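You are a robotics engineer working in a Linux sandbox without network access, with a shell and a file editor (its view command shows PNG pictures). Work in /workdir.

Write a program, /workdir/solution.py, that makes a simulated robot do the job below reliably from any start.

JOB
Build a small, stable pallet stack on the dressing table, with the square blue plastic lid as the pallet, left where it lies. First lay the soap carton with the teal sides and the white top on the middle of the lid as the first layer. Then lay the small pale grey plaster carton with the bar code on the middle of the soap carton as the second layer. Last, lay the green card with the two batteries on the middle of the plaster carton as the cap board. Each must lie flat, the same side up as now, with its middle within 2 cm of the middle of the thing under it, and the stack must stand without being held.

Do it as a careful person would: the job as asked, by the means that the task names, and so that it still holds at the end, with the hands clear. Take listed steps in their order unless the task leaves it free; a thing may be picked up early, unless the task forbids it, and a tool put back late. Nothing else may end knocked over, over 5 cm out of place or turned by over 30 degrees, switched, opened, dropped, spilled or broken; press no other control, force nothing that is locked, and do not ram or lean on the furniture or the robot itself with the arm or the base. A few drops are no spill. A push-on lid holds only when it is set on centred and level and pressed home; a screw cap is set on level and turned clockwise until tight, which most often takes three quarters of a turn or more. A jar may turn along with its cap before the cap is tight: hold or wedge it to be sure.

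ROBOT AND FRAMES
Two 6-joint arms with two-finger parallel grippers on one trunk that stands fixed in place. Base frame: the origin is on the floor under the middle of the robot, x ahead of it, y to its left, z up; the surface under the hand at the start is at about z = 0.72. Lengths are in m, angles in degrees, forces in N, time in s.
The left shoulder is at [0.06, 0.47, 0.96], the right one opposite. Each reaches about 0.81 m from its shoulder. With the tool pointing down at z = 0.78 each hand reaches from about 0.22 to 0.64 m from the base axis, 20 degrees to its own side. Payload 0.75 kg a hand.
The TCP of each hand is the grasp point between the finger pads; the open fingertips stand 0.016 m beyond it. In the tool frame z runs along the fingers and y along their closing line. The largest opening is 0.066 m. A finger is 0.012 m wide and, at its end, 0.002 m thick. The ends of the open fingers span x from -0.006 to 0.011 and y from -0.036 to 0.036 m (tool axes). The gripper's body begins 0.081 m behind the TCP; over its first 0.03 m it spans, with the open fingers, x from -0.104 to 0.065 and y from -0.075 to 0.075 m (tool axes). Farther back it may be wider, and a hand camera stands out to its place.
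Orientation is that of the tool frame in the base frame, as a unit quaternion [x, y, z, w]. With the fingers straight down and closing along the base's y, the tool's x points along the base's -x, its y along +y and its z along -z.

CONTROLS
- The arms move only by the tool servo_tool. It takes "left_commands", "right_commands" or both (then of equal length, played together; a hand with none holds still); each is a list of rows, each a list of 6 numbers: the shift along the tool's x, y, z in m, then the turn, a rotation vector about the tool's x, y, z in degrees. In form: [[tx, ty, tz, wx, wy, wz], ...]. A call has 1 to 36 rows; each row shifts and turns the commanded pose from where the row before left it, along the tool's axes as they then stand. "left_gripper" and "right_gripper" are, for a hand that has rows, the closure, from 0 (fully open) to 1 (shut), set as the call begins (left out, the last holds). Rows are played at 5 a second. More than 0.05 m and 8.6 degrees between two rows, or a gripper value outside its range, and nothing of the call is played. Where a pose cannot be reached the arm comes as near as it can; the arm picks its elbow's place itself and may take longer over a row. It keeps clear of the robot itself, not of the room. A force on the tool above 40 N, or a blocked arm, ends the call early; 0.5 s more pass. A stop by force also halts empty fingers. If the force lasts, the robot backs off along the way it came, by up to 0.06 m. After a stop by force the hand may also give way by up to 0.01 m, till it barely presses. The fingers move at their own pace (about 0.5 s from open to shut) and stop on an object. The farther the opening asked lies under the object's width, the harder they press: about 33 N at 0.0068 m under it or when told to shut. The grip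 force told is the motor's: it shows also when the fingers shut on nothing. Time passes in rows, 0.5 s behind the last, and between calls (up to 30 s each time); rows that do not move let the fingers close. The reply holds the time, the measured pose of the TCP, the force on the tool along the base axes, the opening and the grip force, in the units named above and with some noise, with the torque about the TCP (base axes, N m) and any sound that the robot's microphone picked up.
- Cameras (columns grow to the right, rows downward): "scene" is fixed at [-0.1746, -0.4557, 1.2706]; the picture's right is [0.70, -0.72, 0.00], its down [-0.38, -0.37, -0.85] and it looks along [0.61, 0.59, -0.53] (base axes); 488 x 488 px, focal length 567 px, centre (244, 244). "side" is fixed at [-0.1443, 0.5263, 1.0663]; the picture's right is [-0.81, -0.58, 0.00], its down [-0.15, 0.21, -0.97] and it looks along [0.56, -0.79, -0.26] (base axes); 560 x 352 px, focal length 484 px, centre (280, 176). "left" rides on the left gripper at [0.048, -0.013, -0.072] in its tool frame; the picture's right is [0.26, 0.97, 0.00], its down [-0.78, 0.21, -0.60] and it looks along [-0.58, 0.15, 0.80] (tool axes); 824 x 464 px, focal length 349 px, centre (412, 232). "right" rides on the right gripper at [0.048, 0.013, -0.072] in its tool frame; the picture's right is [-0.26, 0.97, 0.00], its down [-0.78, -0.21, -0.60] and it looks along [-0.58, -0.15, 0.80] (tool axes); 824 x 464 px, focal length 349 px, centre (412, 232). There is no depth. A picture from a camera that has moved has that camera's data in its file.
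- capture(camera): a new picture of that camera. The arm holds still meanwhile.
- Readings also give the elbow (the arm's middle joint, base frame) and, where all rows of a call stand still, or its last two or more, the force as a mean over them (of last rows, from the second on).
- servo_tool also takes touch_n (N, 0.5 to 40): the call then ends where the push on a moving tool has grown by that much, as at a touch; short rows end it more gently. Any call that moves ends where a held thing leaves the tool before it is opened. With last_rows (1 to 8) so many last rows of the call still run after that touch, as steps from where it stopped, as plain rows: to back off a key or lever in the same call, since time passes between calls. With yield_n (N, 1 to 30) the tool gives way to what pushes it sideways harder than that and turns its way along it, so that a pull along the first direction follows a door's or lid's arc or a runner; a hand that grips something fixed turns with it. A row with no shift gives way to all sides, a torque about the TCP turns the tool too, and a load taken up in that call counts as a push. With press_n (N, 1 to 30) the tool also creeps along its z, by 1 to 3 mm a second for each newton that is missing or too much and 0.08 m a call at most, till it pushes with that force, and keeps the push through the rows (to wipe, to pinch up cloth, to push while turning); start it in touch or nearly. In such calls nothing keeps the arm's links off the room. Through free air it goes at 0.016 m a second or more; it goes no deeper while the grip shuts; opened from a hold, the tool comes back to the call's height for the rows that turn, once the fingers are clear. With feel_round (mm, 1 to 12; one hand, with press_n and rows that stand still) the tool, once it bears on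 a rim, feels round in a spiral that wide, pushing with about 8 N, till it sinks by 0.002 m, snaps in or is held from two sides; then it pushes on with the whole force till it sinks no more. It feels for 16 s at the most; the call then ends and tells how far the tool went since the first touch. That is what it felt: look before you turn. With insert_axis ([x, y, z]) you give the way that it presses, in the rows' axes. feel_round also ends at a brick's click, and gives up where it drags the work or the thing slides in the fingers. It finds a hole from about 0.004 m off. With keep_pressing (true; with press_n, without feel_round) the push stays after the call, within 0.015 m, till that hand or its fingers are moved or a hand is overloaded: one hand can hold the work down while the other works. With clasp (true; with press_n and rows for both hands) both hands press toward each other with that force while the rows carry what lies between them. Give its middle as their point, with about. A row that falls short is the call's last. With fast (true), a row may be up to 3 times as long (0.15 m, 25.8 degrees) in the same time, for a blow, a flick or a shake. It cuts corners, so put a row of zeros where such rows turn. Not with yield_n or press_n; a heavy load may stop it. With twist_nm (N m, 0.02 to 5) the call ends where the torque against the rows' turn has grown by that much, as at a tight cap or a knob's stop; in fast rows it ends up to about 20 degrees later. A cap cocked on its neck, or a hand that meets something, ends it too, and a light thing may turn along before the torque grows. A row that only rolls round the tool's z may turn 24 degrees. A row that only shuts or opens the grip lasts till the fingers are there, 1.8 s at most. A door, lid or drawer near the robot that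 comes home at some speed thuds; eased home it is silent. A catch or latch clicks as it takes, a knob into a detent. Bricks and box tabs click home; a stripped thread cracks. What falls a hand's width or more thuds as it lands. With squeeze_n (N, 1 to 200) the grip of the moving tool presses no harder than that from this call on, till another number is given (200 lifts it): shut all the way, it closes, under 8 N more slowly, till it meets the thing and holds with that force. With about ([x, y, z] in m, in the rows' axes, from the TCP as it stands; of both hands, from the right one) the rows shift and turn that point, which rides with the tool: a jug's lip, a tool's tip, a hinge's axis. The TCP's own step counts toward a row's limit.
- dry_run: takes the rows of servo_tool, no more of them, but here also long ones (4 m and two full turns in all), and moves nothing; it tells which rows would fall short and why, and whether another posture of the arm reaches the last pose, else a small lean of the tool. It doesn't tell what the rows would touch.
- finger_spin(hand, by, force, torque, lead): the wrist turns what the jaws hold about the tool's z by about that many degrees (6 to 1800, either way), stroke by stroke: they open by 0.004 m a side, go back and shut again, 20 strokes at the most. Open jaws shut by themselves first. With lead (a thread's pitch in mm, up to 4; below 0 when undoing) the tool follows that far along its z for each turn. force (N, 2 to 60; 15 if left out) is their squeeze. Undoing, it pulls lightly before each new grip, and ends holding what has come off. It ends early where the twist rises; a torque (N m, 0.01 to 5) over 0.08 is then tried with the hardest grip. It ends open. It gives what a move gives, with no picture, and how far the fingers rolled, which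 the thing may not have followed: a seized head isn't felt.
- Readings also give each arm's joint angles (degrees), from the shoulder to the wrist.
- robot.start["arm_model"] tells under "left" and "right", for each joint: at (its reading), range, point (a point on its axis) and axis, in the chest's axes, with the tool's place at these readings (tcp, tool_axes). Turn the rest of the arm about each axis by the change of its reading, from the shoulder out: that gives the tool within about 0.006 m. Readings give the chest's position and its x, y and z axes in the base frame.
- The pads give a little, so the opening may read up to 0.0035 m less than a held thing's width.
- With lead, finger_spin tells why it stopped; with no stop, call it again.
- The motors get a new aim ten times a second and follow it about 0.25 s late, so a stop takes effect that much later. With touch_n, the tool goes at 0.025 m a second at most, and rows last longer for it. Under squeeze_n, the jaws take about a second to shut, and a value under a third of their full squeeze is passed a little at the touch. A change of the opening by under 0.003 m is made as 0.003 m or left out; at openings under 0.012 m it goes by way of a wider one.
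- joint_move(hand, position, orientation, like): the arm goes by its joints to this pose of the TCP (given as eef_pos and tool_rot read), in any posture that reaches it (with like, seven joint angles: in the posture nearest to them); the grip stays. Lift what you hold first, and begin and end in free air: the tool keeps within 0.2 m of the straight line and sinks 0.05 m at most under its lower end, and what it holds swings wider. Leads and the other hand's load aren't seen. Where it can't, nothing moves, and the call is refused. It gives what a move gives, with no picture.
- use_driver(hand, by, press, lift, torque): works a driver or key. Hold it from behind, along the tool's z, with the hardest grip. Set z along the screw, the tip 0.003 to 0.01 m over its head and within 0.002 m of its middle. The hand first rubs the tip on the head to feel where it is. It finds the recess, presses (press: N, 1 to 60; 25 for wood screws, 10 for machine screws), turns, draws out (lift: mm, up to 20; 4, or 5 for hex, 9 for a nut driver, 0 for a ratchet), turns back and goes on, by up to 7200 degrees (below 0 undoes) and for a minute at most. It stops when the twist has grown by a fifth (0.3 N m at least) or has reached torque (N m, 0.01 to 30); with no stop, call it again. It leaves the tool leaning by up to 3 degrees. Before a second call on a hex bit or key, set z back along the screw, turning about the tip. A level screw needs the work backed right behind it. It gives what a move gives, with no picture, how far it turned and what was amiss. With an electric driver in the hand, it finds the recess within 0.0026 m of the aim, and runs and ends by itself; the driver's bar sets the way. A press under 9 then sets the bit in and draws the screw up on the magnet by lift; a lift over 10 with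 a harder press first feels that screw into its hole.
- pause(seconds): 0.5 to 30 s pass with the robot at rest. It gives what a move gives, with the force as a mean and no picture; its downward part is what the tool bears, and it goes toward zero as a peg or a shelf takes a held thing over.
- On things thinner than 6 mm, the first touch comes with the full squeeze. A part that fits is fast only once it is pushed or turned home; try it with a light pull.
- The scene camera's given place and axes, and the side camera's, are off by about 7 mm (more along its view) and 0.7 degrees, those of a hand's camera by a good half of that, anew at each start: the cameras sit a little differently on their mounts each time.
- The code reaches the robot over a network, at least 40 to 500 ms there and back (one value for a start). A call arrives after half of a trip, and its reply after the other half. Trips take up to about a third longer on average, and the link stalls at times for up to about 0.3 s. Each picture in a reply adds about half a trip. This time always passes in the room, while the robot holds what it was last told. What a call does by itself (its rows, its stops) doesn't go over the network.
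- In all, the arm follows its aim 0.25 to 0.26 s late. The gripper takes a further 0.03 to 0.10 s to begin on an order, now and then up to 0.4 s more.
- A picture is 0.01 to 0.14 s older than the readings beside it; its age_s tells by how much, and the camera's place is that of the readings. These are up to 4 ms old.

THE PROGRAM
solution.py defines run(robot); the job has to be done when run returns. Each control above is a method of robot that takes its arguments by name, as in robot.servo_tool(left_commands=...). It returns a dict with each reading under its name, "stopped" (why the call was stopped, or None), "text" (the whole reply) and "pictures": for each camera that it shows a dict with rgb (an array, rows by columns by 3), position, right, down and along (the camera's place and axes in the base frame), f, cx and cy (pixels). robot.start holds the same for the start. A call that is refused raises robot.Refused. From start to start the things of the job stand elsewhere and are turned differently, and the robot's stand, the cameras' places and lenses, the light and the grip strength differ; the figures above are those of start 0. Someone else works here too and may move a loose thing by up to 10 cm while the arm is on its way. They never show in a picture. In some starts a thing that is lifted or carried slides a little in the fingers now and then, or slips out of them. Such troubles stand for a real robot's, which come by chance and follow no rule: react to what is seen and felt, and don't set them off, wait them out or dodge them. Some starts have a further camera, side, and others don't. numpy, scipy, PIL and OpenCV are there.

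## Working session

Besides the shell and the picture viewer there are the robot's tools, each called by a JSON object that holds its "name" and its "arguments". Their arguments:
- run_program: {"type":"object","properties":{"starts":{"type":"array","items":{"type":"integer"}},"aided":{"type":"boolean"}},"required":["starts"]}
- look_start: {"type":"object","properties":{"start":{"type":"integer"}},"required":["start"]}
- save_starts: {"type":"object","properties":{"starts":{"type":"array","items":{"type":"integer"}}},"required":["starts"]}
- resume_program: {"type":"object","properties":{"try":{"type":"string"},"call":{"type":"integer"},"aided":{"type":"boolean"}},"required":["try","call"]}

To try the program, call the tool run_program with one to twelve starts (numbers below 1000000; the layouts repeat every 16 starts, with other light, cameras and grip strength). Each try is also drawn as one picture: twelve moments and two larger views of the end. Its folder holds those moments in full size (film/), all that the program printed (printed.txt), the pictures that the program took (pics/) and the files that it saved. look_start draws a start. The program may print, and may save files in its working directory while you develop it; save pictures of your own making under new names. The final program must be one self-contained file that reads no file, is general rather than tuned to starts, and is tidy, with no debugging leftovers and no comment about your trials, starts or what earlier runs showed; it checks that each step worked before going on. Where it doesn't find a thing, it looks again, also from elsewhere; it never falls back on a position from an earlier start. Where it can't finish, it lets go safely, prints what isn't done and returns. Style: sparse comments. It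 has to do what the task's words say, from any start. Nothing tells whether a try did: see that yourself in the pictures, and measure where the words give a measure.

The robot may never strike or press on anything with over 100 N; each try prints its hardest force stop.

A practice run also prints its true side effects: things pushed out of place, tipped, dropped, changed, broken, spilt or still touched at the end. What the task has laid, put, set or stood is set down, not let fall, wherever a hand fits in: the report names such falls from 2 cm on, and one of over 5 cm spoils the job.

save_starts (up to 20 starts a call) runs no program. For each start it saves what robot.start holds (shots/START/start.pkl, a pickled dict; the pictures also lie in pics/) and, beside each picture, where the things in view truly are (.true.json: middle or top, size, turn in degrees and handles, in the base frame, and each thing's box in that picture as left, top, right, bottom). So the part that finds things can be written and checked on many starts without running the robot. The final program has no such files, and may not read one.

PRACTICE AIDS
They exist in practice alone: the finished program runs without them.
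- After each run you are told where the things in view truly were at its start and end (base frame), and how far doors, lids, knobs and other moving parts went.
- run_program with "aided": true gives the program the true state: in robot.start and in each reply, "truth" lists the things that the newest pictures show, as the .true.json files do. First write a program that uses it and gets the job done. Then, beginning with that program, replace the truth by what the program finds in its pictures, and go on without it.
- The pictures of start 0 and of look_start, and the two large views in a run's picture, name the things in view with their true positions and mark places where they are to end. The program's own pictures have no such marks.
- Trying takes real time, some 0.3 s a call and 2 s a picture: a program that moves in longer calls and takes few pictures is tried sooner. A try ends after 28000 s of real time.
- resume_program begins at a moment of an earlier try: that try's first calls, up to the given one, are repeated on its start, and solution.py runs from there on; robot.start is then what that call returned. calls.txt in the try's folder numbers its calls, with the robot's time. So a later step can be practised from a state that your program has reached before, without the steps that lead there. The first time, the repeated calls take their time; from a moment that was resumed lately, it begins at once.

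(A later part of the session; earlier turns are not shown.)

```bash
cd /workdir; cat dev/src/p1_*.py dev/src/p2_*.py
```

```text
"""Stacks the soap carton, the plaster carton and the battery card on the blue lid."""
import contextlib
import copy
import itertools
from collections import Counter, namedtuple

import cv2
import numpy as np
from numpy.linalg import inv, norm
from scipy.linalg import block_diag
from scipy.spatial.transform import Rotation as Rot

TABLE = 0.72
OPEN = 0.066
UP = np.array([0.0, 0.0, 1.0])
STACK = ["lid", "soap", "plaster", "card"]


# Geometry

def pose(R=np.eye(3), p=(0, 0, 0)):
    T = np.tile(np.eye(4), np.broadcast_shapes(np.shape(R)[:-2], np.shape(p)[:-1]) + (1, 1))
    T[..., :3, :3], T[..., :3, 3] = R, p
    return T


def turn(axes, *angles):
    angles = np.stack(np.broadcast_arrays(*angles), -1)
    return Rot.from_euler(axes, angles.reshape(-1, len(axes)), degrees=True).as_matrix().reshape(*angles.shape[:-1], 3, 3)


def flat(p, yaw):
    return pose(turn("Z", yaw), p)


def down(p, yaw, tilt=0, lean=0):
    """A tool pose with the fingers down, tilted forward about their closing line."""
    return pose(turn("ZYX", yaw, -np.asarray(tilt), lean) @ np.diag([-1, 1, -1]), p)


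def shifted(T, offset):
    return pose(p=offset) @ T


def backed(T, distance, aside=0):
    return T @ pose(p=(aside, 0, -distance))


def yaw_of(T):
    return np.degrees(np.arctan2(T[..., 1, 0] - T[..., 0, 1], T[..., 0, 0] + T[..., 1, 1]))


def tilt_of(T):
    return np.degrees(np.arccos(np.clip(T[2, 2], -1, 1)))


def rotation_between(A, B):
    return Rot.from_matrix(B[:3, :3] @ A[:3, :3].T).as_rotvec()


def differ(A, B, distance, angle):
    return norm(A[:3, 3] - B[:3, 3]) > distance or norm(rotation_between(A, B)) > np.radians(angle)


def nudged(T, step, point):
    """T turned about a point and shifted, by a step of (shift, rotation vector)."""
    R = Rot.from_rotvec(step[..., 3:].reshape(-1, 3)).as_matrix().reshape(*step.shape[:-1], 3, 3)
    return pose(R, point + step[..., :3]) @ shifted(T, -point)


def apply(T, P):
    return np.asarray(P) @ np.swapaxes(T[..., :3, :3], -1, -2) + T[..., None, :3, 3]


def block(*spans):
    return np.array(list(itertools.product(*(np.linspace(*span) for span in spans))))


def wrap(angle, period=360):
    return (angle + period / 2) % period - period / 2


def ramp(x, start, end):
    return np.clip((x - start) / (end - start), 0, 1)


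def variances(shift, height, tilt, yaw):
    return np.diag([shift, shift, height, *np.radians([tilt, tilt, yaw])]) ** 2


# Models of the things

# Colour change across an edge, outward, in (brightness, green - red, blue - green).
ANY, DARKER, LIGHTER = (0, 0, 0), (-1, 0, 0), (1, 0, 0)
LESS_GREEN, LESS_BLUE = (0, -0.85, 0.5), (-0.3, -0.8, -0.5)
TO_GREEN, TO_VIOLET = (-0.5, 0.6, -0.6), (-0.6, -0.35, 0.7)


class Shape:
    """Edges and coloured patches of a thing; the origin is the middle of its underside."""

    def __init__(self, size, period=360, crisp=1.0, bevel=0.0005):
        self.size, self.period, self.crisp, self.bevel = np.array(size), period, crisp, bevel
        self.handle = np.zeros(3)
        self.height, self.radius, self.middle = size[2], norm(size[:2]) / 2, UP * size[2] / 2
        self.hull = block((-0.5, 0.5, 2), (-0.5, 0.5, 2), (0, 1, 2)) * size
        self.edges, self.patches = [], []

    def edge(self, points, face, other, change=ANY, weight=1.0):
        self.edges.append((points, np.gradient(points, axis=0), face, other, change, weight))

    def line(self, a, b, *style):
        count = max(3, round(norm(np.subtract(b, a)) / 0.007))
        self.edge(np.linspace(a, b, 2 * count + 1)[1::2], *style)

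    def patch(self, colour, middle, u, v, weight=1.0):
        points = [middle + np.array([a, b]) @ [u, v] for a in np.linspace(-1, 1, 5) for b in np.linspace(-1, 1, 4)]
        self.patches.append((colour, np.array(points), np.cross(u, v), weight))

    def finish(self):
        points, tangents, faces, others, change, weight = zip(*self.edges)
        self.group = np.repeat(np.arange(len(points)), [len(p) for p in points])
        self.member = np.eye(len(points), dtype=np.float32)[self.group]
        self.points, self.tangents = np.vstack(points), np.vstack(tangents)
        self.faces = np.array([faces, others], float)[:, self.group]
        self.change, self.weight = np.array(change, float), np.array(weight)[self.group]
        return self

    def centre(self, T):
        return apply(T, [self.middle])[0]

    def distance(self, T, points):
        beyond = abs(apply(inv(T), points) - self.middle) - self.size / 2
        return norm(np.maximum(beyond, 0), axis=-1) + np.minimum(beyond.max(-1), 0)


def sides(length, width):
    corners = np.array([[1, -1, 0], [1, 1, 0], [-1, 1, 0], [-1, -1, 0]]) * [length / 2, width / 2, 0]
    normals = np.array([[1, 0, 0], [0, 1, 0], [-1, 0, 0], [0, -1, 0]])
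    return zip(corners, np.roll(corners, -1, 0), normals, np.roll(normals, -1, 0))


def carton(size, top, side, change):
    s, rise = Shape(size, 180, 0.95), UP * size[2]
    for a, b, normal, following in sides(*size[:2]):
        s.line(a + rise, b + rise, normal, normal, DARKER)
        s.line(a + rise, b + rise, -normal, -normal, change)
        s.line(a, b, normal, -UP, ANY, 0.6)
        s.line(b, b + rise, normal, following, ANY, 0.5)
        s.patch(side, (a + b + rise) / 2, 0.42 * (b - a), 0.3 * rise, 0.7)
    s.patch(top, rise, (0.44 * size[0], 0, 0), (0, 0.42 * size[1], 0))
    return s.finish()


def food_lid():
    s = Shape((0.106, 0.106, 0.009), 90, 0.85)
    for part in range(12):
        ray = turn("Z", 30 * part + np.linspace(-12, 12, 5))[:, :, 0]
        ring = ray / norm(ray, 4.8, axis=1, keepdims=True)
        out = np.cross(ring[-1] - ring[0], UP)
        s.edge(0.053 * ring + 0.008 * UP, -out, -out, LESS_BLUE)
        s.edge(0.053 * ring + 0.001 * UP, out, out, LESS_BLUE)
        s.edge(0.045 * ring + 0.008 * UP, UP, UP, LIGHTER, 0.3)
    s.patch("blue", 0.008 * UP, (0.043, 0, 0), (0, 0.043, 0))
    return s.finish()


def battery_card():
    s, board, blister = Shape((0.106, 0.056, 0.016), 360, 0.75), 0.001 * UP, np.array([0.02, 0.003, 0])
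    for inset, *style in ((0, LESS_GREEN, 1), (0.006, DARKER, 0.3), (0.008, LIGHTER, 0.3)):
        for a, b, normal, _ in sides(0.106 - inset, 0.056 - inset):
            for p, q in [(a, a + (0, 0.009, 0)), (b - (0, 0.006, 0), b)] if normal[0] > 0 else [(a, b)]:
                s.line(p + board, q + board, UP, UP, *style)
    for side in (-1, 1):
        band, flank = blister + (0.01, side * 0.0073, 0.015), blister + (0, side * 0.0175, 0.0135)
        s.line(band - (0, 0.004, 0), band + (0, 0.004, 0), UP, UP, TO_VIOLET)
        facing, reach = (0, -side, 0.15), np.array([side * 0.021, 0, 0])
        s.line(flank + reach, flank - reach, facing, facing, TO_GREEN, 0.3)
    s.line(blister + (-0.0285, 0.012, 0.002), blister + (-0.0285, -0.012, 0.002), (-1, 0, 0), (-1, 0, 0), TO_GREEN)
    s.patch("green", board - (0.032, 0, 0), (0.018, 0, 0), (0, 0.026, 0))
    s.patch("pale", blister + (-0.007, 0, 0.012), (0.015, 0, 0), (0, 0.011, 0), 2.0)
    s.handle, s.hull = blister, np.vstack([s.hull[::2], blister + Shape((0.056, 0.033, 0.016)).hull])
    return s.finish()


SHAPES = {
    "lid": food_lid(),
    "soap": carton((0.088, 0.052, 0.035), "teal top", "teal", ANY),
    "plaster": carton((0.060, 0.047, 0.018), "print", "black", DARKER),
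    "card": battery_card(),
}
MAIN_COLOUR = {"lid": "blue", "soap": "teal top", "plaster": "print", "card": "green"}


def finger_outlines(gap):
    """For each finger, in the tool frame: a point up its back, its heel, its toe, a point up its front."""
    for side in (-1, 1):
        heel, toe = np.array([[0.0083, side * (gap / 2 + 0.0018), 0.0163], [-0.0016, side * gap / 2, 0.0163]])
        yield heel + (0.0062, side * 0.0124, -0.03), heel, toe, toe + (-0.0104, side * 0.0028, -0.03)


def hand_parts(gap):
    """Points on the fingers, the rail, the camera, the housing and the wrist, in the tool frame."""
    fingers = [np.array([(x, side * (gap / 2 + y), 0.016 - up) for up in (0, 0.01, 0.02, 0.035, 0.05, 0.07)
                         for x in (-0.006 - 0.3 * up, 0.011 + 0.2 * up) for y in (0.001, 0.003 + min(0.41 * up, 0.022))])
               for side in (-1, 1)]
    return *fingers, *(block(x, y, (*z, 2)) for x, y, z in (
        ((-0.035, 0.035, 4), (-0.072, 0.072, 7), (-0.075, -0.11)), ((0.04, 0.065, 2), (-0.02, 0.02, 3), (-0.066, -0.1)),
        ((-0.115, -0.035, 4), (-0.042, 0.042, 4), (-0.09, -0.145)), ((-0.03, 0.03, 2), (-0.035, 0.035, 2), (-0.11, -0.22))))


# Fitting the models to pictures

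CELL = 0.004
GRID = np.stack(np.meshgrid(np.arange(0.08, 0.8, CELL), np.arange(-0.68, 0.56, CELL), TABLE, indexing="ij"), -1)[:, :, 0]
WORKSPACE = (abs(GRID[..., 0] - 0.43) < 0.22) & (abs(GRID[..., 1] + 0.06) < 0.5)
ABSENT, TRACKED, FOUND = 0.42, 0.6, 0.78
Fit = namedtuple("Fit", "T information shown quality")


def camera_pose(picture):
    axes = np.transpose([picture["right"], picture["down"], picture["along"]])
    return pose(Rot.from_matrix(axes).as_matrix(), picture["position"])


def sample(image, uv):
    return cv2.remap(image, np.ascontiguousarray(uv, np.float32), None, cv2.INTER_LINEAR)


class View:
    """A picture, with the camera's pose T in the frame in which things are measured."""

    def __init__(self, camera, picture):
        self.camera, self.T, self.f = camera, camera_pose(picture), picture["f"]
        self.centre = np.array([picture["cx"], picture["cy"]]) - 0.5
        r, g, b = np.moveaxis(picture["rgb"].astype(np.float32), 2, 0)
        self.colours = np.dstack([(r + g + b) / 3, g - r, b - g])
        self.valid = np.pad(np.ones_like(r[3:-3, 3:-3]), 3)
        self.gradients, self.classes = {}, self.classify()

    def classify(self):
        light, gr, bg = np.moveaxis(cv2.GaussianBlur(self.colours, (0, 0), 0.8), 2, 0)
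        hue, strength = np.degrees(np.arctan2(bg, gr)), np.hypot(gr, bg) / (light + 40)
        tinted, grey = ramp(strength, 0.06, 0.14), ramp(strength, 0.22, 0.12)
        green = light + (gr - bg) / 3
        exposure = green / max(green.max(), 140)
        glare = np.maximum(ramp(light, 190, 235) * ramp(gr, -10, -2), ramp(exposure, 0.86, 0.94))
        teal = tinted * ramp(hue, -30, -15) * ramp(hue, 42, 28)
        blue = ramp(strength, 0.1, 0.22) * ramp(hue + 20 * ramp(light, 150, 200), -5, 10) * ramp(hue, 65, 50)
        return {
            "blue": np.maximum(blue * ramp(light, 50, 90), 0.7 * glare),
            "teal": teal,
            "teal top": np.maximum(teal, 0.8 * glare),
            "green": np.maximum(tinted * ramp(hue, -62, -52) * ramp(hue, -12, -24), 0.7 * glare),
            "pale": ramp(strength, 0.3, 0.18) * ramp(light, 80, 130),
            "print": grey * ramp(light, 55, 95),
            "black": ramp(light, 75, 45),
            "washed out": cv2.erode(ramp(exposure, 0.75, 0.9), np.ones((5, 5))),
        }

    def across(self, blur, uv, normal):
        blur = float(2 ** np.clip(np.round(np.log2(blur)), 0, 4)) if blur > 0.9 else 0.8
        if blur not in self.gradients:
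            smooth = cv2.GaussianBlur(self.colours, (0, 0), blur) * np.float32(np.hypot(blur, 1) * 2.5 / 8)
            self.gradients[blur] = cv2.Sobel(smooth, -1, 1, 0), cv2.Sobel(smooth, -1, 0, 1)
        gx, gy = self.gradients[blur]
        return sample(gx, uv) * normal[..., :1] + sample(gy, uv) * normal[..., 1:]

    def project(self, Q):
        return Q[..., :2] / np.maximum(Q[..., 2:], 0.005) * self.f + self.centre

    def pixels(self, points):
        return self.project(apply(inv(self.T), points))

    def pixel_size(self, point):
        return max(apply(inv(self.T), [point])[0, 2], 0.03) / self.f

    def faces(self, T):
        """Whether the camera has the upper face of a thing at T in sight."""
        sight = self.T[:3, 3] - T[..., :3, 3]
        return (sight * T[..., :3, 2]).sum(-1) > 0.25 * norm(sight, axis=-1)

    def from_above(self, image, height):
        return sample(image, self.pixels(GRID + height * UP))

    def hide(self, points, margin=4):
        Q = apply(inv(self.T), points)
        if Q[:, 2].max() > 0.02:
            hull = cv2.convexHull(np.clip(self.project(Q), -5000, 5000).astype(np.int32))
            cv2.fillConvexPoly(self.valid, hull, 0)
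            cv2.polylines(self.valid, [hull], True, 0, 2 * int(margin))

    def without(self, hulls):
        other = copy.copy(self)
        other.valid = self.valid.copy()
        for points in hulls:
            other.hide(points)
        return other


def outline(view, shape, poses):
    """Pixels, outward normals, weights and facing of the edge samples for each pose."""
    C = (inv(view.T) @ poses).astype(np.float32)
    R = np.swapaxes(C[:, :3, :3], 1, 2)
    Q = shape.points.astype(np.float32) @ R + C[:, None, :3, 3]
    D = shape.tangents.astype(np.float32) @ R
    depth = np.maximum(Q[..., 2:], 0.005)
    along = (D[..., :2] - Q[..., :2] / depth * D[..., 2:]) / depth * view.f
    length = np.hypot(along[..., 0], along[..., 1]) + 1e-6
    eye = -(R @ C[:, :3, 3:])[..., 0]
    facing = np.maximum(*(eye @ F.T - (F * shape.points).sum(1) for F in shape.faces)) > 0
    normal = np.stack([-along[..., 1], along[..., 0]], -1) / length[..., None]
    return view.project(Q), normal, np.sqrt(length) * shape.weight, facing


def colour_match(view, shape, poses, unseen=0.4):
    C, good, total = inv(view.T) @ poses, 1e-9, 1e-9
    for name, points, normal, weight in shape.patches:
        Q = apply(C, points)
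        area = weight * np.maximum(-((C[:, :3, :3] @ normal) * Q[:, 0]).sum(1), 0) / norm(Q[:, 0], axis=1)
        uv = view.project(Q)
        seen = sample(view.valid, uv)
        good = good + area * (seen * sample(view.classes[name], uv) + unseen * (1 - seen) * 0.5).mean(1)
        total = total + area * (seen + unseen * (1 - seen)).mean(1)
    return good / total


def match(view, shape, poses, blur):
    """How well each pose fits the picture, blurred by so many pixels."""
    uv, normal, weight, facing = outline(view, shape, poses)
    seen = facing * sample(view.valid, uv)
    mean = shape.member.T @ (view.across(blur, uv, normal) * seen[..., None]) / (seen @ shape.member + 0.5)[..., None]
    step = np.where(shape.change.any(1), np.maximum((mean * shape.change).sum(2), 0), norm(mean, axis=2))
    gain = (((seen * weight) @ shape.member) * (step / (step + 20) - 0.3)).sum(1)
    return (0.3 + gain / (facing * weight + 1e-9).sum(1)) * (0.25 + 0.75 * colour_match(view, shape, poses, 1))


def climb(view, shape, T, doubt, rounds, count):
    """Cross-entropy search for the best match near T."""
    random, centre = np.random.default_rng(0), shape.centre(T)
    sight = (centre - view.T[:3, 3]) / norm(centre - view.T[:3, 3])
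    mean, cov, prior = np.zeros(6), doubt, inv(doubt)
    for _ in range(rounds):
        sideways = np.trace(cov[:3, :3]) - sight @ cov[:3, :3] @ sight + 0.3 * shape.radius ** 2 * np.trace(cov[3:, 3:])
        steps = mean + random.standard_normal((count, 6)) @ np.linalg.cholesky(cov + 1e-14 * np.eye(6)).T
        steps[0] = mean
        blur = max(0.32 * np.sqrt(sideways), 0.8 * shape.bevel) / view.pixel_size(centre)
        score = match(view, shape, nudged(T, steps, centre), blur)
        best = steps[np.argsort(0.004 * (steps @ prior * steps).sum(1) - score)[:count // 12]]
        mean, cov = best[:count // 25].mean(0), 0.8 * np.cov(best.T) + 0.2 * cov
    return nudged(T, mean, centre)


def edge_offsets(view, shape, T, reach, unit):
    """How far each edge sample lies from the edge that the picture shows, and how clear that edge is."""
    uv, normal, weight, facing = (a[0] for a in outline(view, shape, T[None]))
    offsets = np.arange(-reach, reach + 0.1, 0.25)
    strip = uv[:, None] + unit * offsets[:, None] * normal[:, None]
    seen = facing & (sample(view.valid, strip).min(1) > 0.5)
    slope = view.across(0.8 * unit, strip, normal[:, None]) * seen[:, None, None]
    mean = shape.member.T @ (slope * np.exp(-2 * (offsets / reach) ** 2)[:, None]).sum(1)
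    way = np.where(shape.change.any(1)[:, None], shape.change, mean / (norm(mean, axis=1)[:, None] + 1e-6))
    response = (slope * way[shape.group][:, None]).sum(2)
    peak = np.clip(response.argmax(1), 1, len(offsets) - 2)
    a, b, c = (response[np.arange(len(uv)), peak + i] for i in (-1, 0, 1))
    shift = offsets[peak] + 0.25 * np.clip(0.5 * (a - c) / np.minimum(a - 2 * b + c, -1e-6), -1, 1)
    clear = seen * (b >= a) * (b >= c) * ramp(b, 4, 20)
    washed_out = sample(view.classes["washed out"], uv[None])[0] * (shape.weight < 0.5) * (1 - clear)
    return normal, shift, clear, seen * weight * (1 - washed_out)


def shown(view, shape, poses):
    uv, _, weight, facing = outline(view, shape, poses)
    return (facing * weight * sample(view.valid, uv)).sum(1) / (facing * weight + 1e-9).sum(1)


def fit(view, shape, guess, doubt, rounds=7, count=350):
    """The pose near the guess that fits the picture best, polished by least squares on its edges."""
    T, prior = climb(view, shape, guess, doubt, rounds, count), inv(2 * doubt)
    unit = max(1, shape.bevel / view.pixel_size(shape.centre(T)))
    for reach in (3, 2.5, 2, 2, 2):
        normal, shift, clear, _ = edge_offsets(view, shape, T, reach, unit)
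        centre, step = shape.centre(T), np.zeros(6)
        probes = view.pixels(apply(nudged(T, 1e-4 * np.eye(6), centre), shape.points))
        J = ((probes - view.pixels(apply(T, shape.points))) * normal).sum(2).T / (1e-4 * unit)
        pull = prior @ np.r_[shape.centre(guess) - centre, rotation_between(T, guess)]
        for _ in range(4):
            weighted = J.T * clear * shape.weight / (1 + ((shift - J @ step) / 0.7) ** 2)
            step = np.linalg.solve(weighted @ J + prior, weighted @ shift + pull)
        T = nudged(T, step, centre)
    _, shift, clear, weight = edge_offsets(view, shape, T, 3, unit)
    edges = (weight * np.sqrt(clear) * (abs(shift) < 1.1)).sum() / (weight.sum() + 1e-9)
    quality = edges / shape.crisp * (0.4 + 0.6 * np.mean(colour_match(view, shape, T[None], 0.05)))
    return Fit(T, weighted @ J, shown(view, shape, T[None])[0], quality)


def best_fit(view, shape, starts):
    """Tries (guess, doubt) pairs until one fits well."""
    best = None
    for guess, doubt in starts:
        found = fit(view, shape, guess, doubt)
        if found.shown < 0.2:
            found = found._replace(quality=0)
        if best is None or found.quality > best.quality + 0.02:
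            best = found
        if best.quality > FOUND + 0.05:
            break
    return best


def clearest(fits, least):
    return max((f for f in fits if f.shown > 0.55 and f.quality > least), key=lambda f: f.quality * f.shown ** 0.2, default=None)


def ranked(view, shape, poses, count):
    """The poses whose colours suit the picture, with their matches, the best first."""
    poses = poses[np.argsort(-colour_match(view, shape, poses, 1))[:count]]
    score = match(view, shape, poses, 0.003 / view.pixel_size(poses[0, :3, 3]))
    return [(score[i], poses[i]) for i in np.argsort(-score)]


def search(view, name, height, where):
    """Fits for a thing that lies level at some height, anywhere in a region of the table."""
    shape = SHAPES[name]
    top, size = height + shape.patches[-1][1][0, 2], shape.size[1] / 2 / CELL
    light = cv2.morphologyEx(view.from_above(view.colours[..., 0], top), cv2.MORPH_CLOSE, np.ones((3, 3)))
    brighter = cv2.morphologyEx(light, cv2.MORPH_TOPHAT, np.ones([2 * int(1.6 * size) + 1] * 2)) / (light + 20)
    found = view.from_above(view.classes[MAIN_COLOUR[name]] * view.valid, top) * (0.4 + 0.6 * ramp(brighter, 0.05, 0.3))
    (xx, xy), (_, yy) = map(np.gradient, np.gradient(cv2.GaussianBlur(found, (0, 0), 0.8 * size)))
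    blob = where * size ** 2 * (-xx - yy - np.hypot(xx - yy, 2 * xy))
    span = np.linspace(-1, 1, 7) * (0.03 if name == "card" else 0.015)
    x, y, yaw = np.reshape(np.meshgrid(span, span, np.arange(0, shape.period, 12)), (3, -1))
    around, guesses = flat(np.c_[x, y, 0 * x + height], yaw), []
    while len(guesses) < 24 and blob.max() > 0.03:
        point = GRID[np.unravel_index(blob.argmax(), blob.shape)]
        blob[norm(GRID - point, axis=2) < 0.022] = 0
        guesses.append(ranked(view, shape, shifted(around, point), 400)[0])
    guesses.sort(key=lambda guess: -guess[0])
    return [fit(view, shape, T, variances(0.007, 0.005, 2.5, 8)) for _, T in guesses[:4]]


def search_leaning(view, name, near, others, count=80000):
    """Fits for a thing that has fallen near a point and leans on one of the others."""
    shape, random = SHAPES[name], np.random.default_rng(0)
    x, y, foot, way, tilt, yaw = random.uniform((-0.08, -0.08, 0, -60, 10, 0), (0.08, 0.08, 0.009, 60, 75, 360), (count, 6)).T
    places = np.c_[x, y, 0 * x] + near
    away = places[:, None, :2] - [T[:2, 3] for _, T in others]
    x, y = away[range(count), norm(away, axis=2).argmin(1)].T
    poses = pose(turn("ZYZ", np.degrees(np.arctan2(y, x)) + way, tilt, yaw), places)
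    poses[:, 2, 3] += TABLE + foot - apply(poses, shape.hull)[..., 2].min(1)
    underside = apply(poses, block((-0.5, 0.5, 6), (-0.5, 0.5, 5), (0, 0, 1)) * shape.size)
    gap = np.min([SHAPES[other].distance(T, underside) for other, T in others], axis=0)
    propped = (gap.min(1) > -0.005) & ((gap < 0.005) & (underside[..., 2] > poses[:, 2, 3:])).any(1)
    poses = poses[propped & view.faces(poses)][:30000]
    guesses = ranked(view, shape, poses, 2000)[:6] if len(poses) else []
    fits = [fit(view, shape, T, variances(0.006, 0.005, 8, 8)) for _, T in guesses]
    return [found for found in fits if view.faces(found.T)]


def shows_bar_code(view, T):
    """Whether stripes run across some band of the plaster carton's upper face."""
    uv = view.pixels(apply(T, block((-0.026, 0.026, 105), (-0.02, 0.02, 41), (0.018, 0.018, 1)))).reshape(105, 41, 2)
    light = sample(view.colours[..., 0], uv)
    ripple = (cv2.blur(light, (3, 2)) - cv2.blur(light, (3, 13))) * (sample(view.valid, uv) > 0.99)
    ripple /= norm(ripple, axis=0) + 1e-6
    return (ripple[:, 7:] * ripple[:, :-7]).sum(0).max() > 0.8


def bare_table(view, among):
    """The cells that look like the table between the things and join up with it."""
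    smooth = cv2.GaussianBlur(view.colours, (0, 0), 1.2)
    light = smooth[..., :1] + 25
    top = view.from_above(np.dstack([np.log(light), 2 * smooth[..., 1:] / light]), 0)
    seen = view.from_above(view.valid, 0) > 0.99
    if (seen & among).sum() < 200:
        return np.zeros_like(seen)
    off = top - np.median(top[seen & among], axis=0)
    even = norm(cv2.morphologyEx(top, cv2.MORPH_GRADIENT, np.ones((3, 3))), axis=2) < 0.2
    alike = seen & even & (norm(off[..., 1:], axis=2) < 0.2) & (abs(off[..., 0] - 0.1) < 0.75)
    labels = cv2.connectedComponents(cv2.morphologyEx(np.uint8(alike), cv2.MORPH_OPEN, np.ones((5, 5))), connectivity=4)[1]
    return np.isin(labels, labels[among]) & (labels > 0)


def cells(points):
    return (points[..., 1::-1] - GRID[0, 0, 1::-1]) / CELL


def enclosed(points):
    mask = np.zeros(GRID.shape[:2], np.uint8)
    return cv2.fillConvexPoly(mask, cv2.convexHull(np.int32(np.round(cells(points)))), 1) > 0


def inside_by(mask):
    """The signed distance of each cell from the mask's border."""
    return CELL * np.subtract(*(cv2.distanceTransform(np.uint8(m), cv2.DIST_L2, 5) for m in (mask, ~mask)))


def fit_fingers(view, mount, gap):
    """The hand camera's pose in the tool frame, from where the fingers stand in its picture."""
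    shape, view = Shape((0.05, 0.05, 0), bevel=0), view.without([])
    shape.middle, view.T = mount[:3, 3] + 0.001 * mount[:3, 2], mount
    for (back, heel, toe, front), order in zip(finger_outlines(gap), (-1, 1)):
        for a, b, count in ((back, heel, 12), ((heel[0], *toe[1:]), toe, 6), (toe, front, 12)):
            shape.edge(np.linspace(a, b, count + 2)[1:-1][::order], -UP, -UP, LIGHTER)
    found = fit(view, shape.finish(), np.eye(4), variances(0.004, 0.005, 0.2, 0.2), 10, 600)
    return inv(found.T) @ mount, found.quality
```

```bash
cd /workdir; cat dev/src/p3_*.py dev/src/p4_*.py
```

```text
# Arms

# How far each joint's command has to lead it, going down and going up, in degrees.
LEAD = np.array([[-0.18, -1.95, -0.4, -0.2, -0.4, -0.25], [0.17, 0.63, 0.6, 0.2, 0.1, 0.2]])
SMALLEST_STEP = np.array([0.06, 0.06, 0.1, 0.15, 0.15, 0.3])
# The robot's own frame fills the space behind and below this (x, z).
BODY_EDGE = (0.14, 0.8)


class Arm:
    """Kinematics and motion of one arm. Its poses are those that the motors read."""

    def __init__(self, robot, name):
        self.robot, self.name, self.side = robot, name, 1 if name == "left" else -1
        model = robot.start["arm_model"][name]
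        points = np.array(model["point"])
        self.shoulder = points[1] + robot.start["chest position"]
        self.links = norm(np.diff([*points[1::2], model["tcp"]], axis=0), axis=1)
        self.lead = LEAD.copy()
        self.take(robot.start)
        self.sent = self.aimed = self.joints(self.T)

    def take(self, reply):
        self.T = pose(Rot.from_quat(reply[self.name + "_tool_rot"]).as_matrix(), reply[self.name + "_eef_pos"])
        self.gap = reply[self.name + "_finger_gap"]

    def wrist(self, T):
        return T[..., :3, 3] - self.links[2] * T[..., :3, 2] - self.shoulder

    def joints(self, T):
        (upper, fore, _), (x, y, z) = self.links, np.moveaxis(self.wrist(T), -1, 0)
        reach = np.clip(norm([x, y, z], axis=0), 0.1, upper + fore - 0.009)
        shoulder = np.arccos(np.clip(z / reach, -1, 1)) - np.arccos((upper ** 2 + reach ** 2 - fore ** 2) / (2 * upper * reach))
        elbow = np.arccos((reach ** 2 - upper ** 2 - fore ** 2) / (2 * upper * fore))
        waist, shoulder, elbow = np.degrees([np.arctan2(y, x), shoulder, elbow])
        R = np.swapaxes(turn("ZY", waist, shoulder + elbow), -1, -2) @ T[..., :3, :3]
        twist, pitch, roll = np.degrees([np.arctan2(R[..., 1, 2], R[..., 0, 2]), np.arccos(np.clip(R[..., 2, 2], -1, 1)),
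                                         np.arctan2(R[..., 2, 1], -R[..., 2, 0])])
        return np.stack([waist, shoulder, elbow, twist, pitch, roll], -1)

    def chain(self, q):
        """The poses of the elbow, the wrist and the tool."""
        waist, shoulder, bend, *hand = np.moveaxis(q, -1, 0)
        elbow = backed(pose(turn("ZY", waist, shoulder), self.shoulder), -self.links[0])
        wrist = backed(elbow @ pose(turn("Y", bend)), -self.links[1])
        return elbow, wrist, backed(wrist @ pose(turn("ZYZ", *hand)), -self.links[2])

    def errors(self, T):
        """How the tool's true pose moves with the arm's errors: a shift, and a turn about each joint."""
        _, wrist, tool = self.chain(self.joints(T))
        fore, hand = wrist[..., :3, 2], tool[..., :3, 2]
        basis = np.zeros(T.shape[:-2] + (6, 8))
        basis[..., :3, :3] = np.eye(3)
        basis[..., 3:, 3:] = np.stack([UP + 0 * fore, wrist[..., :3, 1], fore, np.cross(fore, hand), hand], -1)
        return basis

    def strain(self, T):
        """Grows towards the limits of the arm and is infinite beyond them."""
        _, shoulder, _, _, pitch, roll = np.moveaxis(self.joints(T), -1, 0)
        reach = norm(self.wrist(T), axis=-1) - self.links[:2].sum()
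        body = norm(np.maximum(apply(T, np.vstack(hand_parts(OPEN)))[..., ::2] - BODY_EDGE, 0), axis=-1).min(-1)
        near = np.array([ramp(reach, -0.05, -0.018), ramp(reach, -0.36, -0.41), ramp(shoulder, 68, 78), ramp(body, 0.07, 0.046),
                         ramp(pitch, 40, 25), ramp(pitch, 105, 120), ramp(abs(roll), 90, 163)])
        return np.where(near.max(0) < 1, (near ** 2).sum(0), np.inf)

    def path(self, A, B, step=0.02):
        """Poses along a straight line, turning the way that the wrist can."""
        ends = []
        for T in (A, B):
            yaw, pitch, lean = Rot.from_matrix(T[:3, :3] @ np.diag([-1, 1, -1])).as_euler("ZYX", degrees=True)
            waist = self.joints(T)[0]
            ends.append([*T[:3, 3], waist + wrap(yaw - waist), -pitch, lean])
        change = np.diff(ends, axis=0)[0]
        between = np.linspace(*ends, int(max(norm(change[:3]) / step, abs(change[3:]).max() / 5)) + 2)[1:]
        return down(between[:, :3], *between[:, 3:].T)

    def play(self, aims, **options):
        """Sends joint aims as rows. Returns whether all of them were played."""
        rows, last = [], self.chain(self.sent)[2]
        for start, end in zip([self.sent, *aims], aims):
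            for q in np.linspace(start, end, int(abs(end - start) @ [0.3, 0.3, 0.2, 0.13, 0.13, 0.13]) + 2)[1:]:
                step = inv(last) @ self.chain(q)[2]
                rows.append(np.r_[step[:3, 3], Rot.from_matrix(step[:3, :3]).as_rotvec(degrees=True)].round(7).tolist())
                last = last @ step
        for first in range(0, len(rows), 36):
            reply = self.robot.servo_tool(**{self.name + "_commands": rows[first:first + 36]}, **options)
            self.take(reply)
            if reply["stopped"] or "out of reach" in reply["text"]:
                self.aimed = self.joints(self.T)
                self.sent = self.aimed + (0 if reply["stopped"] else self.lead.mean(0))
                return False
        self.sent = aims[-1]
        return True

    def follow(self, poses, free=True):
        """Moves through poses, leading each joint by its friction, which is learnt in free air."""
        q, aims, way = self.joints(self.T) if free else self.aimed, [self.sent], np.full(6, -1)
        for target in np.clip(self.joints(poses), (-170, -80, 0, -170, 10, -171), (170, 80, 160, 170, 124, 171)):
            moving = abs(target - q) > SMALLEST_STEP
            way, q = np.where(moving, target > q, way), np.where(moving, target, q)
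            aims.append(np.where(moving, target + self.lead[way, range(6)], aims[-1]))
        self.aimed = q
        if not self.play(aims[1:]):
            return False
        if free:
            needed = np.clip(self.sent - self.joints(self.T), LEAD - 1.6, LEAD + 1.6)
            self.lead += 0.6 * (way == [[0], [1]]) * (needed - self.lead)
        return True

    def go(self, *stops, step=0.02):
        return self.follow(np.vstack([self.path(A, B, step) for A, B in zip([self.T, *stops], stops)]))

    def settle(self, T, tolerance):
        """Corrects until the tool is at T, but does not push on against something in its way."""
        for _ in range(4):
            descending = self.T[2, 3] > T[2, 3] + 0.01
            if not self.go(T, step=0.012) or descending and self.T[2, 3] > T[2, 3] + 0.009:
                return False
            if not differ(self.T, T, tolerance, 1.5):
                break
        return not differ(self.T, T, 0.009, 4)

    def relax(self):
        self.play([self.joints(self.T) + self.lead.mean(0)])

    def grip(self, gap, **options):
        self.play([self.sent] * 2, **{self.name + "_gripper": float(1 - gap / OPEN)}, **options)


# What is where

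FIT_NOISE = variances(0.0006, 0.0008, 0.4, 0.4)


class World:
    """A Kalman filter over the poses of the things and the errors of the cameras and the arms."""

    def __init__(self, robot, arms):
        self.robot, self.arms = robot, arms
        self.fixed = [camera for camera in ("scene", "side") if camera in robot.start["pictures"]]
        doubts = {name: variances(0.008, 0.008, 0.7, 0.7) for name in STACK + self.fixed}
        doubts |= {hand: np.diag([0.005, 0.005, 0.005, *np.radians([1, 1.5, 3, 3, 3])]) ** 2 for hand in arms}
        ends = np.cumsum([len(doubt) for doubt in doubts.values()])
        self.slot = {name: slice(end - len(doubt), end) for (name, doubt), end in zip(doubts.items(), ends)}
        self.x, self.P = np.zeros(ends[-1]), block_diag(*doubts.values())
        self.T, self.missing, self.fallen = {}, set(STACK), set()
        self.nominal = {hand: inv(arm.T) @ camera_pose(robot.start["pictures"][hand]) for hand, arm in arms.items()}
        self.mount = {hand: (mount, 0) for hand, mount in self.nominal.items()}
        self.last = {hand: arm.T for hand, arm in arms.items()}
        self.held = self.holder = self.hold = None
        self.ground = self.free = self.room = None

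    def tool(self, arm):
        return nudged(arm.T, arm.errors(arm.T) @ self.x[self.slot[arm.name]], arm.T[:3, 3])

    def reading(self, arm, T):
        """What the motors must read for the tool truly to be at T."""
        guess = T
        for _ in range(2):
            guess = nudged(T, -arm.errors(guess) @ self.x[self.slot[arm.name]], T[..., :3, 3])
        return guess

    def loosen(self, name, doubt):
        self.P[self.slot[name], self.slot[name]] += doubt

    def beneath(self, name, T):
        """The highest thing that lies under the middle of this one at T."""
        under = [other for other, U in self.lying(name)
                 if U[2, 3] < T[2, 3] and SHAPES[other].distance(U, [[*T[:2, 3], U[2, 3]]])[0] < 0.008]
        return max(under, key=lambda other: self.T[other][2, 3], default=None)

    def top(self, name):
        return self.T[name][2, 3] + SHAPES[name].height if name else TABLE

    def lying(self, *but):
        return [(name, T) for name, T in self.T.items() if name not in (*but, self.held)]

    def put(self, name, T, doubt, leaning=False):
        """Starts afresh for a thing that has come to rest about at T."""
        shape, slot = SHAPES[name], self.slot[name]
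        T = T @ pose(turn("Z", shape.period * np.round((yaw_of(self.T.get(name, T)) - yaw_of(T)) / shape.period)))
        crowded = any(SHAPES[other].distance(U, apply(T, shape.points)).min() < 0.003 for other, U in self.lying(name))
        height, tilt = (0.005, 6) if leaning else (0.002, 2.5) if crowded else (0.0005, 0.3)
        self.T[name] = T if leaning else flat([*T[:2, 3], self.top(self.beneath(name, T))], yaw_of(T))
        self.P[slot], self.P[:, slot] = 0, 0
        self.loosen(name, variances(doubt, height, tilt, 1000 * doubt))
        self.missing.discard(name)

    def view(self, camera, picture):
        view = View(camera, picture)
        view.base, view.basis, view.mount, view.seen = view.T, np.eye(6), np.eye(4), {}
        if camera in self.arms:
            self.prepare_hand(view, self.arms[camera])
        view.T = self.eye(view)
        for arm in self.arms.values():
            if arm.name != camera:
                elbow, wrist, _ = arm.chain(arm.joints(arm.T))
                cube = block(*[(-0.028, 0.028, 2)] * 3)
                for part in (*(apply(self.tool(arm), points) for points in hand_parts(arm.gap)),
                             np.vstack([apply(elbow, cube), apply(wrist, cube)]),
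                             np.vstack([apply(elbow, cube), arm.shoulder + cube])):
                    view.hide(part)
        return view

    def prepare_hand(self, view, arm):
        view.base = view.T @ inv(self.nominal[arm.name])
        view.basis = arm.errors(view.base)
        if self.mount[arm.name][1] < 0.9 and self.holder is not arm:
            found = fit_fingers(view, self.nominal[arm.name], arm.gap)
            if found[1] > self.mount[arm.name][1]:
                self.loosen(arm.name, np.diag([*(found[0] - self.mount[arm.name][0])[:3, 3], 0, 0, 0, 0, 0]) ** 2)
                self.mount[arm.name] = found
        view.T = view.mount = self.mount[arm.name][0]
        for back, heel, toe, front in finger_outlines(arm.gap):
            view.hide([heel, toe, heel + 2 * (back - heel), toe + 2.4 * (front - toe), back + (0.014, 0, -0.02),
                       back + (0.014, np.sign(back[1]) * 0.06, -0.04)])
        before, self.last[arm.name] = self.last[arm.name], view.base
        way = norm(view.base[:3, 3] - before[:3, 3]) + 0.1 * norm(rotation_between(before, view.base))
        self.loosen(arm.name, (way + 0.005) * np.diag([0.005, 0.005, 0.005, *np.radians([0.5, 0.5, 0.8, 0.8, 0.8])]) ** 2)

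    def eye(self, view):
        return nudged(view.base, view.basis @ self.x[self.slot[view.camera]], view.base[:3, 3]) @ view.mount

    def clear_view(self, view, name, centre=None):
        """The view with the things masked that may hide this one."""
        view.T, hulls = self.eye(view), []
        for other, T in self.T.items():
            middle = SHAPES[other].centre(T)
            if other == name or other in self.missing:
                continue
            if centre is None or other == self.held:
                hides = name not in self.T or other == self.held or self.beneath(name, self.T[name]) != other
            elif norm(middle[:2] - centre[:2]) < 0.05:
                hides = middle[2] > centre[2]
            else:
                hides = norm(middle - view.T[:3, 3]) < norm(centre - view.T[:3, 3])
            if hides:
                hulls.append(apply(T, SHAPES[other].hull))
        return view.without(hulls)

    def jacobian(self, view, name):
        lever = np.eye(6)
        lever[:3, 3:] = np.cross(np.eye(3), SHAPES[name].centre(self.T[name]) - view.base[:3, 3]).T
        H = np.zeros((6, len(self.x)))
        H[:, self.slot[name]], H[:, self.slot[view.camera]] = np.eye(6), -lever @ view.basis
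        return H

    def update(self, view, name, found):
        """Takes in a fit, unless it is too far from what was expected."""
        shape, T, H = SHAPES[name], self.T[name], self.jacobian(view, name)
        surprise = np.r_[shape.centre(found.T) - shape.centre(T), rotation_between(T, found.T)]
        S = H @ self.P @ H.T + 4 * inv(found.information + np.eye(6)) + FIT_NOISE
        if surprise @ np.linalg.solve(S, surprise) > 30:
            return False
        gain = np.linalg.solve(S, H @ self.P).T
        self.x += gain @ surprise
        self.P -= gain @ S @ gain.T
        for other, U in self.T.items():
            self.T[other] = nudged(U, self.x[self.slot[other]], SHAPES[other].centre(U))
            self.x[self.slot[other]] = 0
        self.missing.discard(name)
        return True

    def track(self, view, name):
        """True if the thing is where it should be, False if it is not, None if the view can't tell."""
        shape, T = SHAPES[name], self.T[name]
        centre = shape.centre(T)
        view = self.clear_view(view, name, centre)
        share = shown(view, shape, T[None])[0]
        if share < 0.2:
            return None
        self.loosen(name, variances(0.0003, 0, 0, 0.2))
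        H = self.jacobian(view, name)
        doubt = 2 * H @ self.P @ H.T + variances(0.0015, 0.0015, 0.7, 1)
        found = best_fit(view, shape, [(T, doubt), (T, doubt / 9)])
        if found.quality < FOUND and share > 0.45:
            wide = best_fit(view, shape, [(T, doubt + variances(d, 0.002, 1.5, 1000 * d)) for d in (0.005, 0.012)])
            found = wide if wide.quality > max(found.quality + 0.1, FOUND) else found
        if found.quality > (TRACKED if found.shown > 0.45 and name not in self.missing else FOUND):
            if self.update(view, name, found):
                return True
            if found.quality > FOUND and found.shown > 0.45:
                self.loosen(name, variances(0.01, 0.001, 1, 10))
                return self.update(view, name, found) or None
        return False if share > 0.5 and found.quality < ABSENT else None

    def find(self, view, name, near=0.16):
        """Searches the view for a thing: on the table, on the other things and, if it fell, leaning on them."""
        last, others = self.T.get(name), [(other, T) for other, T in self.lying(name) if other not in self.missing]
        where = WORKSPACE if last is None else WORKSPACE & (norm(GRID[..., :2] - last[:2, 3], axis=2) < near)
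        fits = search(self.clear_view(view, name), name, 0, where)
        uncovered = view.without([apply(self.T[self.held], SHAPES[self.held].hull)] if self.held else [])
        for other, T in others:
            if last is not None and STACK.index(other) < STACK.index(name):
                on_top = norm(GRID[..., :2] - T[:2, 3], axis=2) < SHAPES[other].radius
                fits += search(uncovered, name, self.top(other) - TABLE, where & on_top)
        best = clearest(fits, FOUND)
        if name in self.fallen and others and not (best and best.quality > 0.95):
            best = clearest(search_leaning(uncovered, name, last[:3, 3], others), best.quality + 0.05 if best else 0.68) or best
        if best:
            self.put(name, best.T, 0.03, leaning=name in self.fallen and tilt_of(best.T) > 8)
            view.seen[name] = self.track(view, name) or None
        return bool(view.seen.get(name))

    def feel(self, view):
        """Measures how the held thing sits in the fingers."""
        view, shape = view.without([]), SHAPES[self.held]
        view.T = view.mount
        doubts = [np.diag([slide, slide / 2, slide, *np.radians([1500 * slide, 1000 * slide, 1])]) ** 2 for slide in (0.0008, 0.002)]
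        best = best_fit(view, shape, [(self.hold, doubt) for doubt in doubts])
        if best.quality < FOUND:
            x, z, swing = block((-0.02, 0.02, 27), (-0.006, 0.024, 21), (-0.6, 0.6, 25)).T
            poses = nudged(self.hold, np.c_[x, 0 * x, z, 0 * x, swing, 0 * x], np.zeros(3))
            score = match(view, shape, poses, 8) - 0.05 * (swing ** 2 + 1000 * (x ** 2 + z ** 2))
            slid = best_fit(view, shape, [(T, doubts[1]) for T in poses[np.argsort(-score)[:16:4]]])
            best = slid if slid.quality > max(best.quality + 0.1, TRACKED + 0.05) else best
        if best.quality > TRACKED:
            self.hold = best.T
            return True
        return None

    def look(self, camera, picture=None):
        view = self.view(camera, picture or self.robot.capture(camera=camera)["pictures"][camera])
        if self.held:
            if camera == self.holder.name:
                view.seen[self.held] = self.feel(view)
            self.T[self.held] = self.tool(self.holder) @ self.hold
        for name in sorted(dict(self.lying()), key=lambda name: (name in self.missing, -self.T[name][2, 3])):
            if self.held:
                self.T[self.held] = self.tool(self.holder) @ self.hold
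            view.seen[name] = self.track(view, name)
        if self.ground is not None and any(view.seen.get(name) for name, _ in self.lying()):
            self.map_table([view])
        return view

    def map_table(self, views):
        """Keeps up where the table is known to be clear of the other things on it."""
        hulls = [apply(T, SHAPES[name].hull) for name, T in self.T.items()]
        if self.ground is None:
            corners = np.vstack(hulls)
            self.ground = enclosed(corners)
            self.free = enclosed(np.vstack([corners, corners * (0, 1, 1) + (0, 0.1, 0), corners * (0, 1, 1) - (0, 0.1, 0)]))
            self.free |= GRID[..., 0] < corners[:, 0].min() + 0.04
        for view in views:
            view.T = self.eye(view)
            self.free |= bare_table(view.without(hulls), self.ground)
        self.room = inside_by(cv2.morphologyEx(np.uint8(self.free), cv2.MORPH_CLOSE, np.ones((5, 5))) > 0)

    def brink(self, points):
        """Grows towards the table's front edge, as far as the things have shown where that is."""
        return ramp(points[..., 0] - GRID[self.ground][:, 0].min(), 0.11, 0.02)

    def room_at(self, points):
        """How far points are from the clutter, seen from above."""
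        if self.room is None:
            return np.ones(points.shape[:-1])
        column, row = np.moveaxis(np.clip(np.round(cells(points)), 0, np.array(self.room.shape[::-1]) - 1).astype(int), -1, 0)
        return self.room[row, column]

    def take(self, arm, name):
        """The jaws have shut on a thing, which centres it and squares it up between them."""
        T = inv(self.tool(arm)) @ self.T[name]
        skew = np.radians(wrap(np.degrees(np.arctan2(T[1, 1], T[1, 0])), 90))
        handle = apply(T, [SHAPES[name].handle + SHAPES[name].middle])[0]
        squared = nudged(T, np.r_[0, -handle[1], 0, skew * T[:3, 2]], handle)
        self.held, self.holder, self.hold = name, arm, squared
        self.fallen.discard(name)

    def lose(self, name):
        self.missing.add(name)
        self.fallen.add(name)

    def release(self):
        name, T = self.held, self.tool(self.holder) @ self.hold
        self.held = self.holder = self.hold = None
        self.T[name] = T
        self.put(name, T, 0.004)
```

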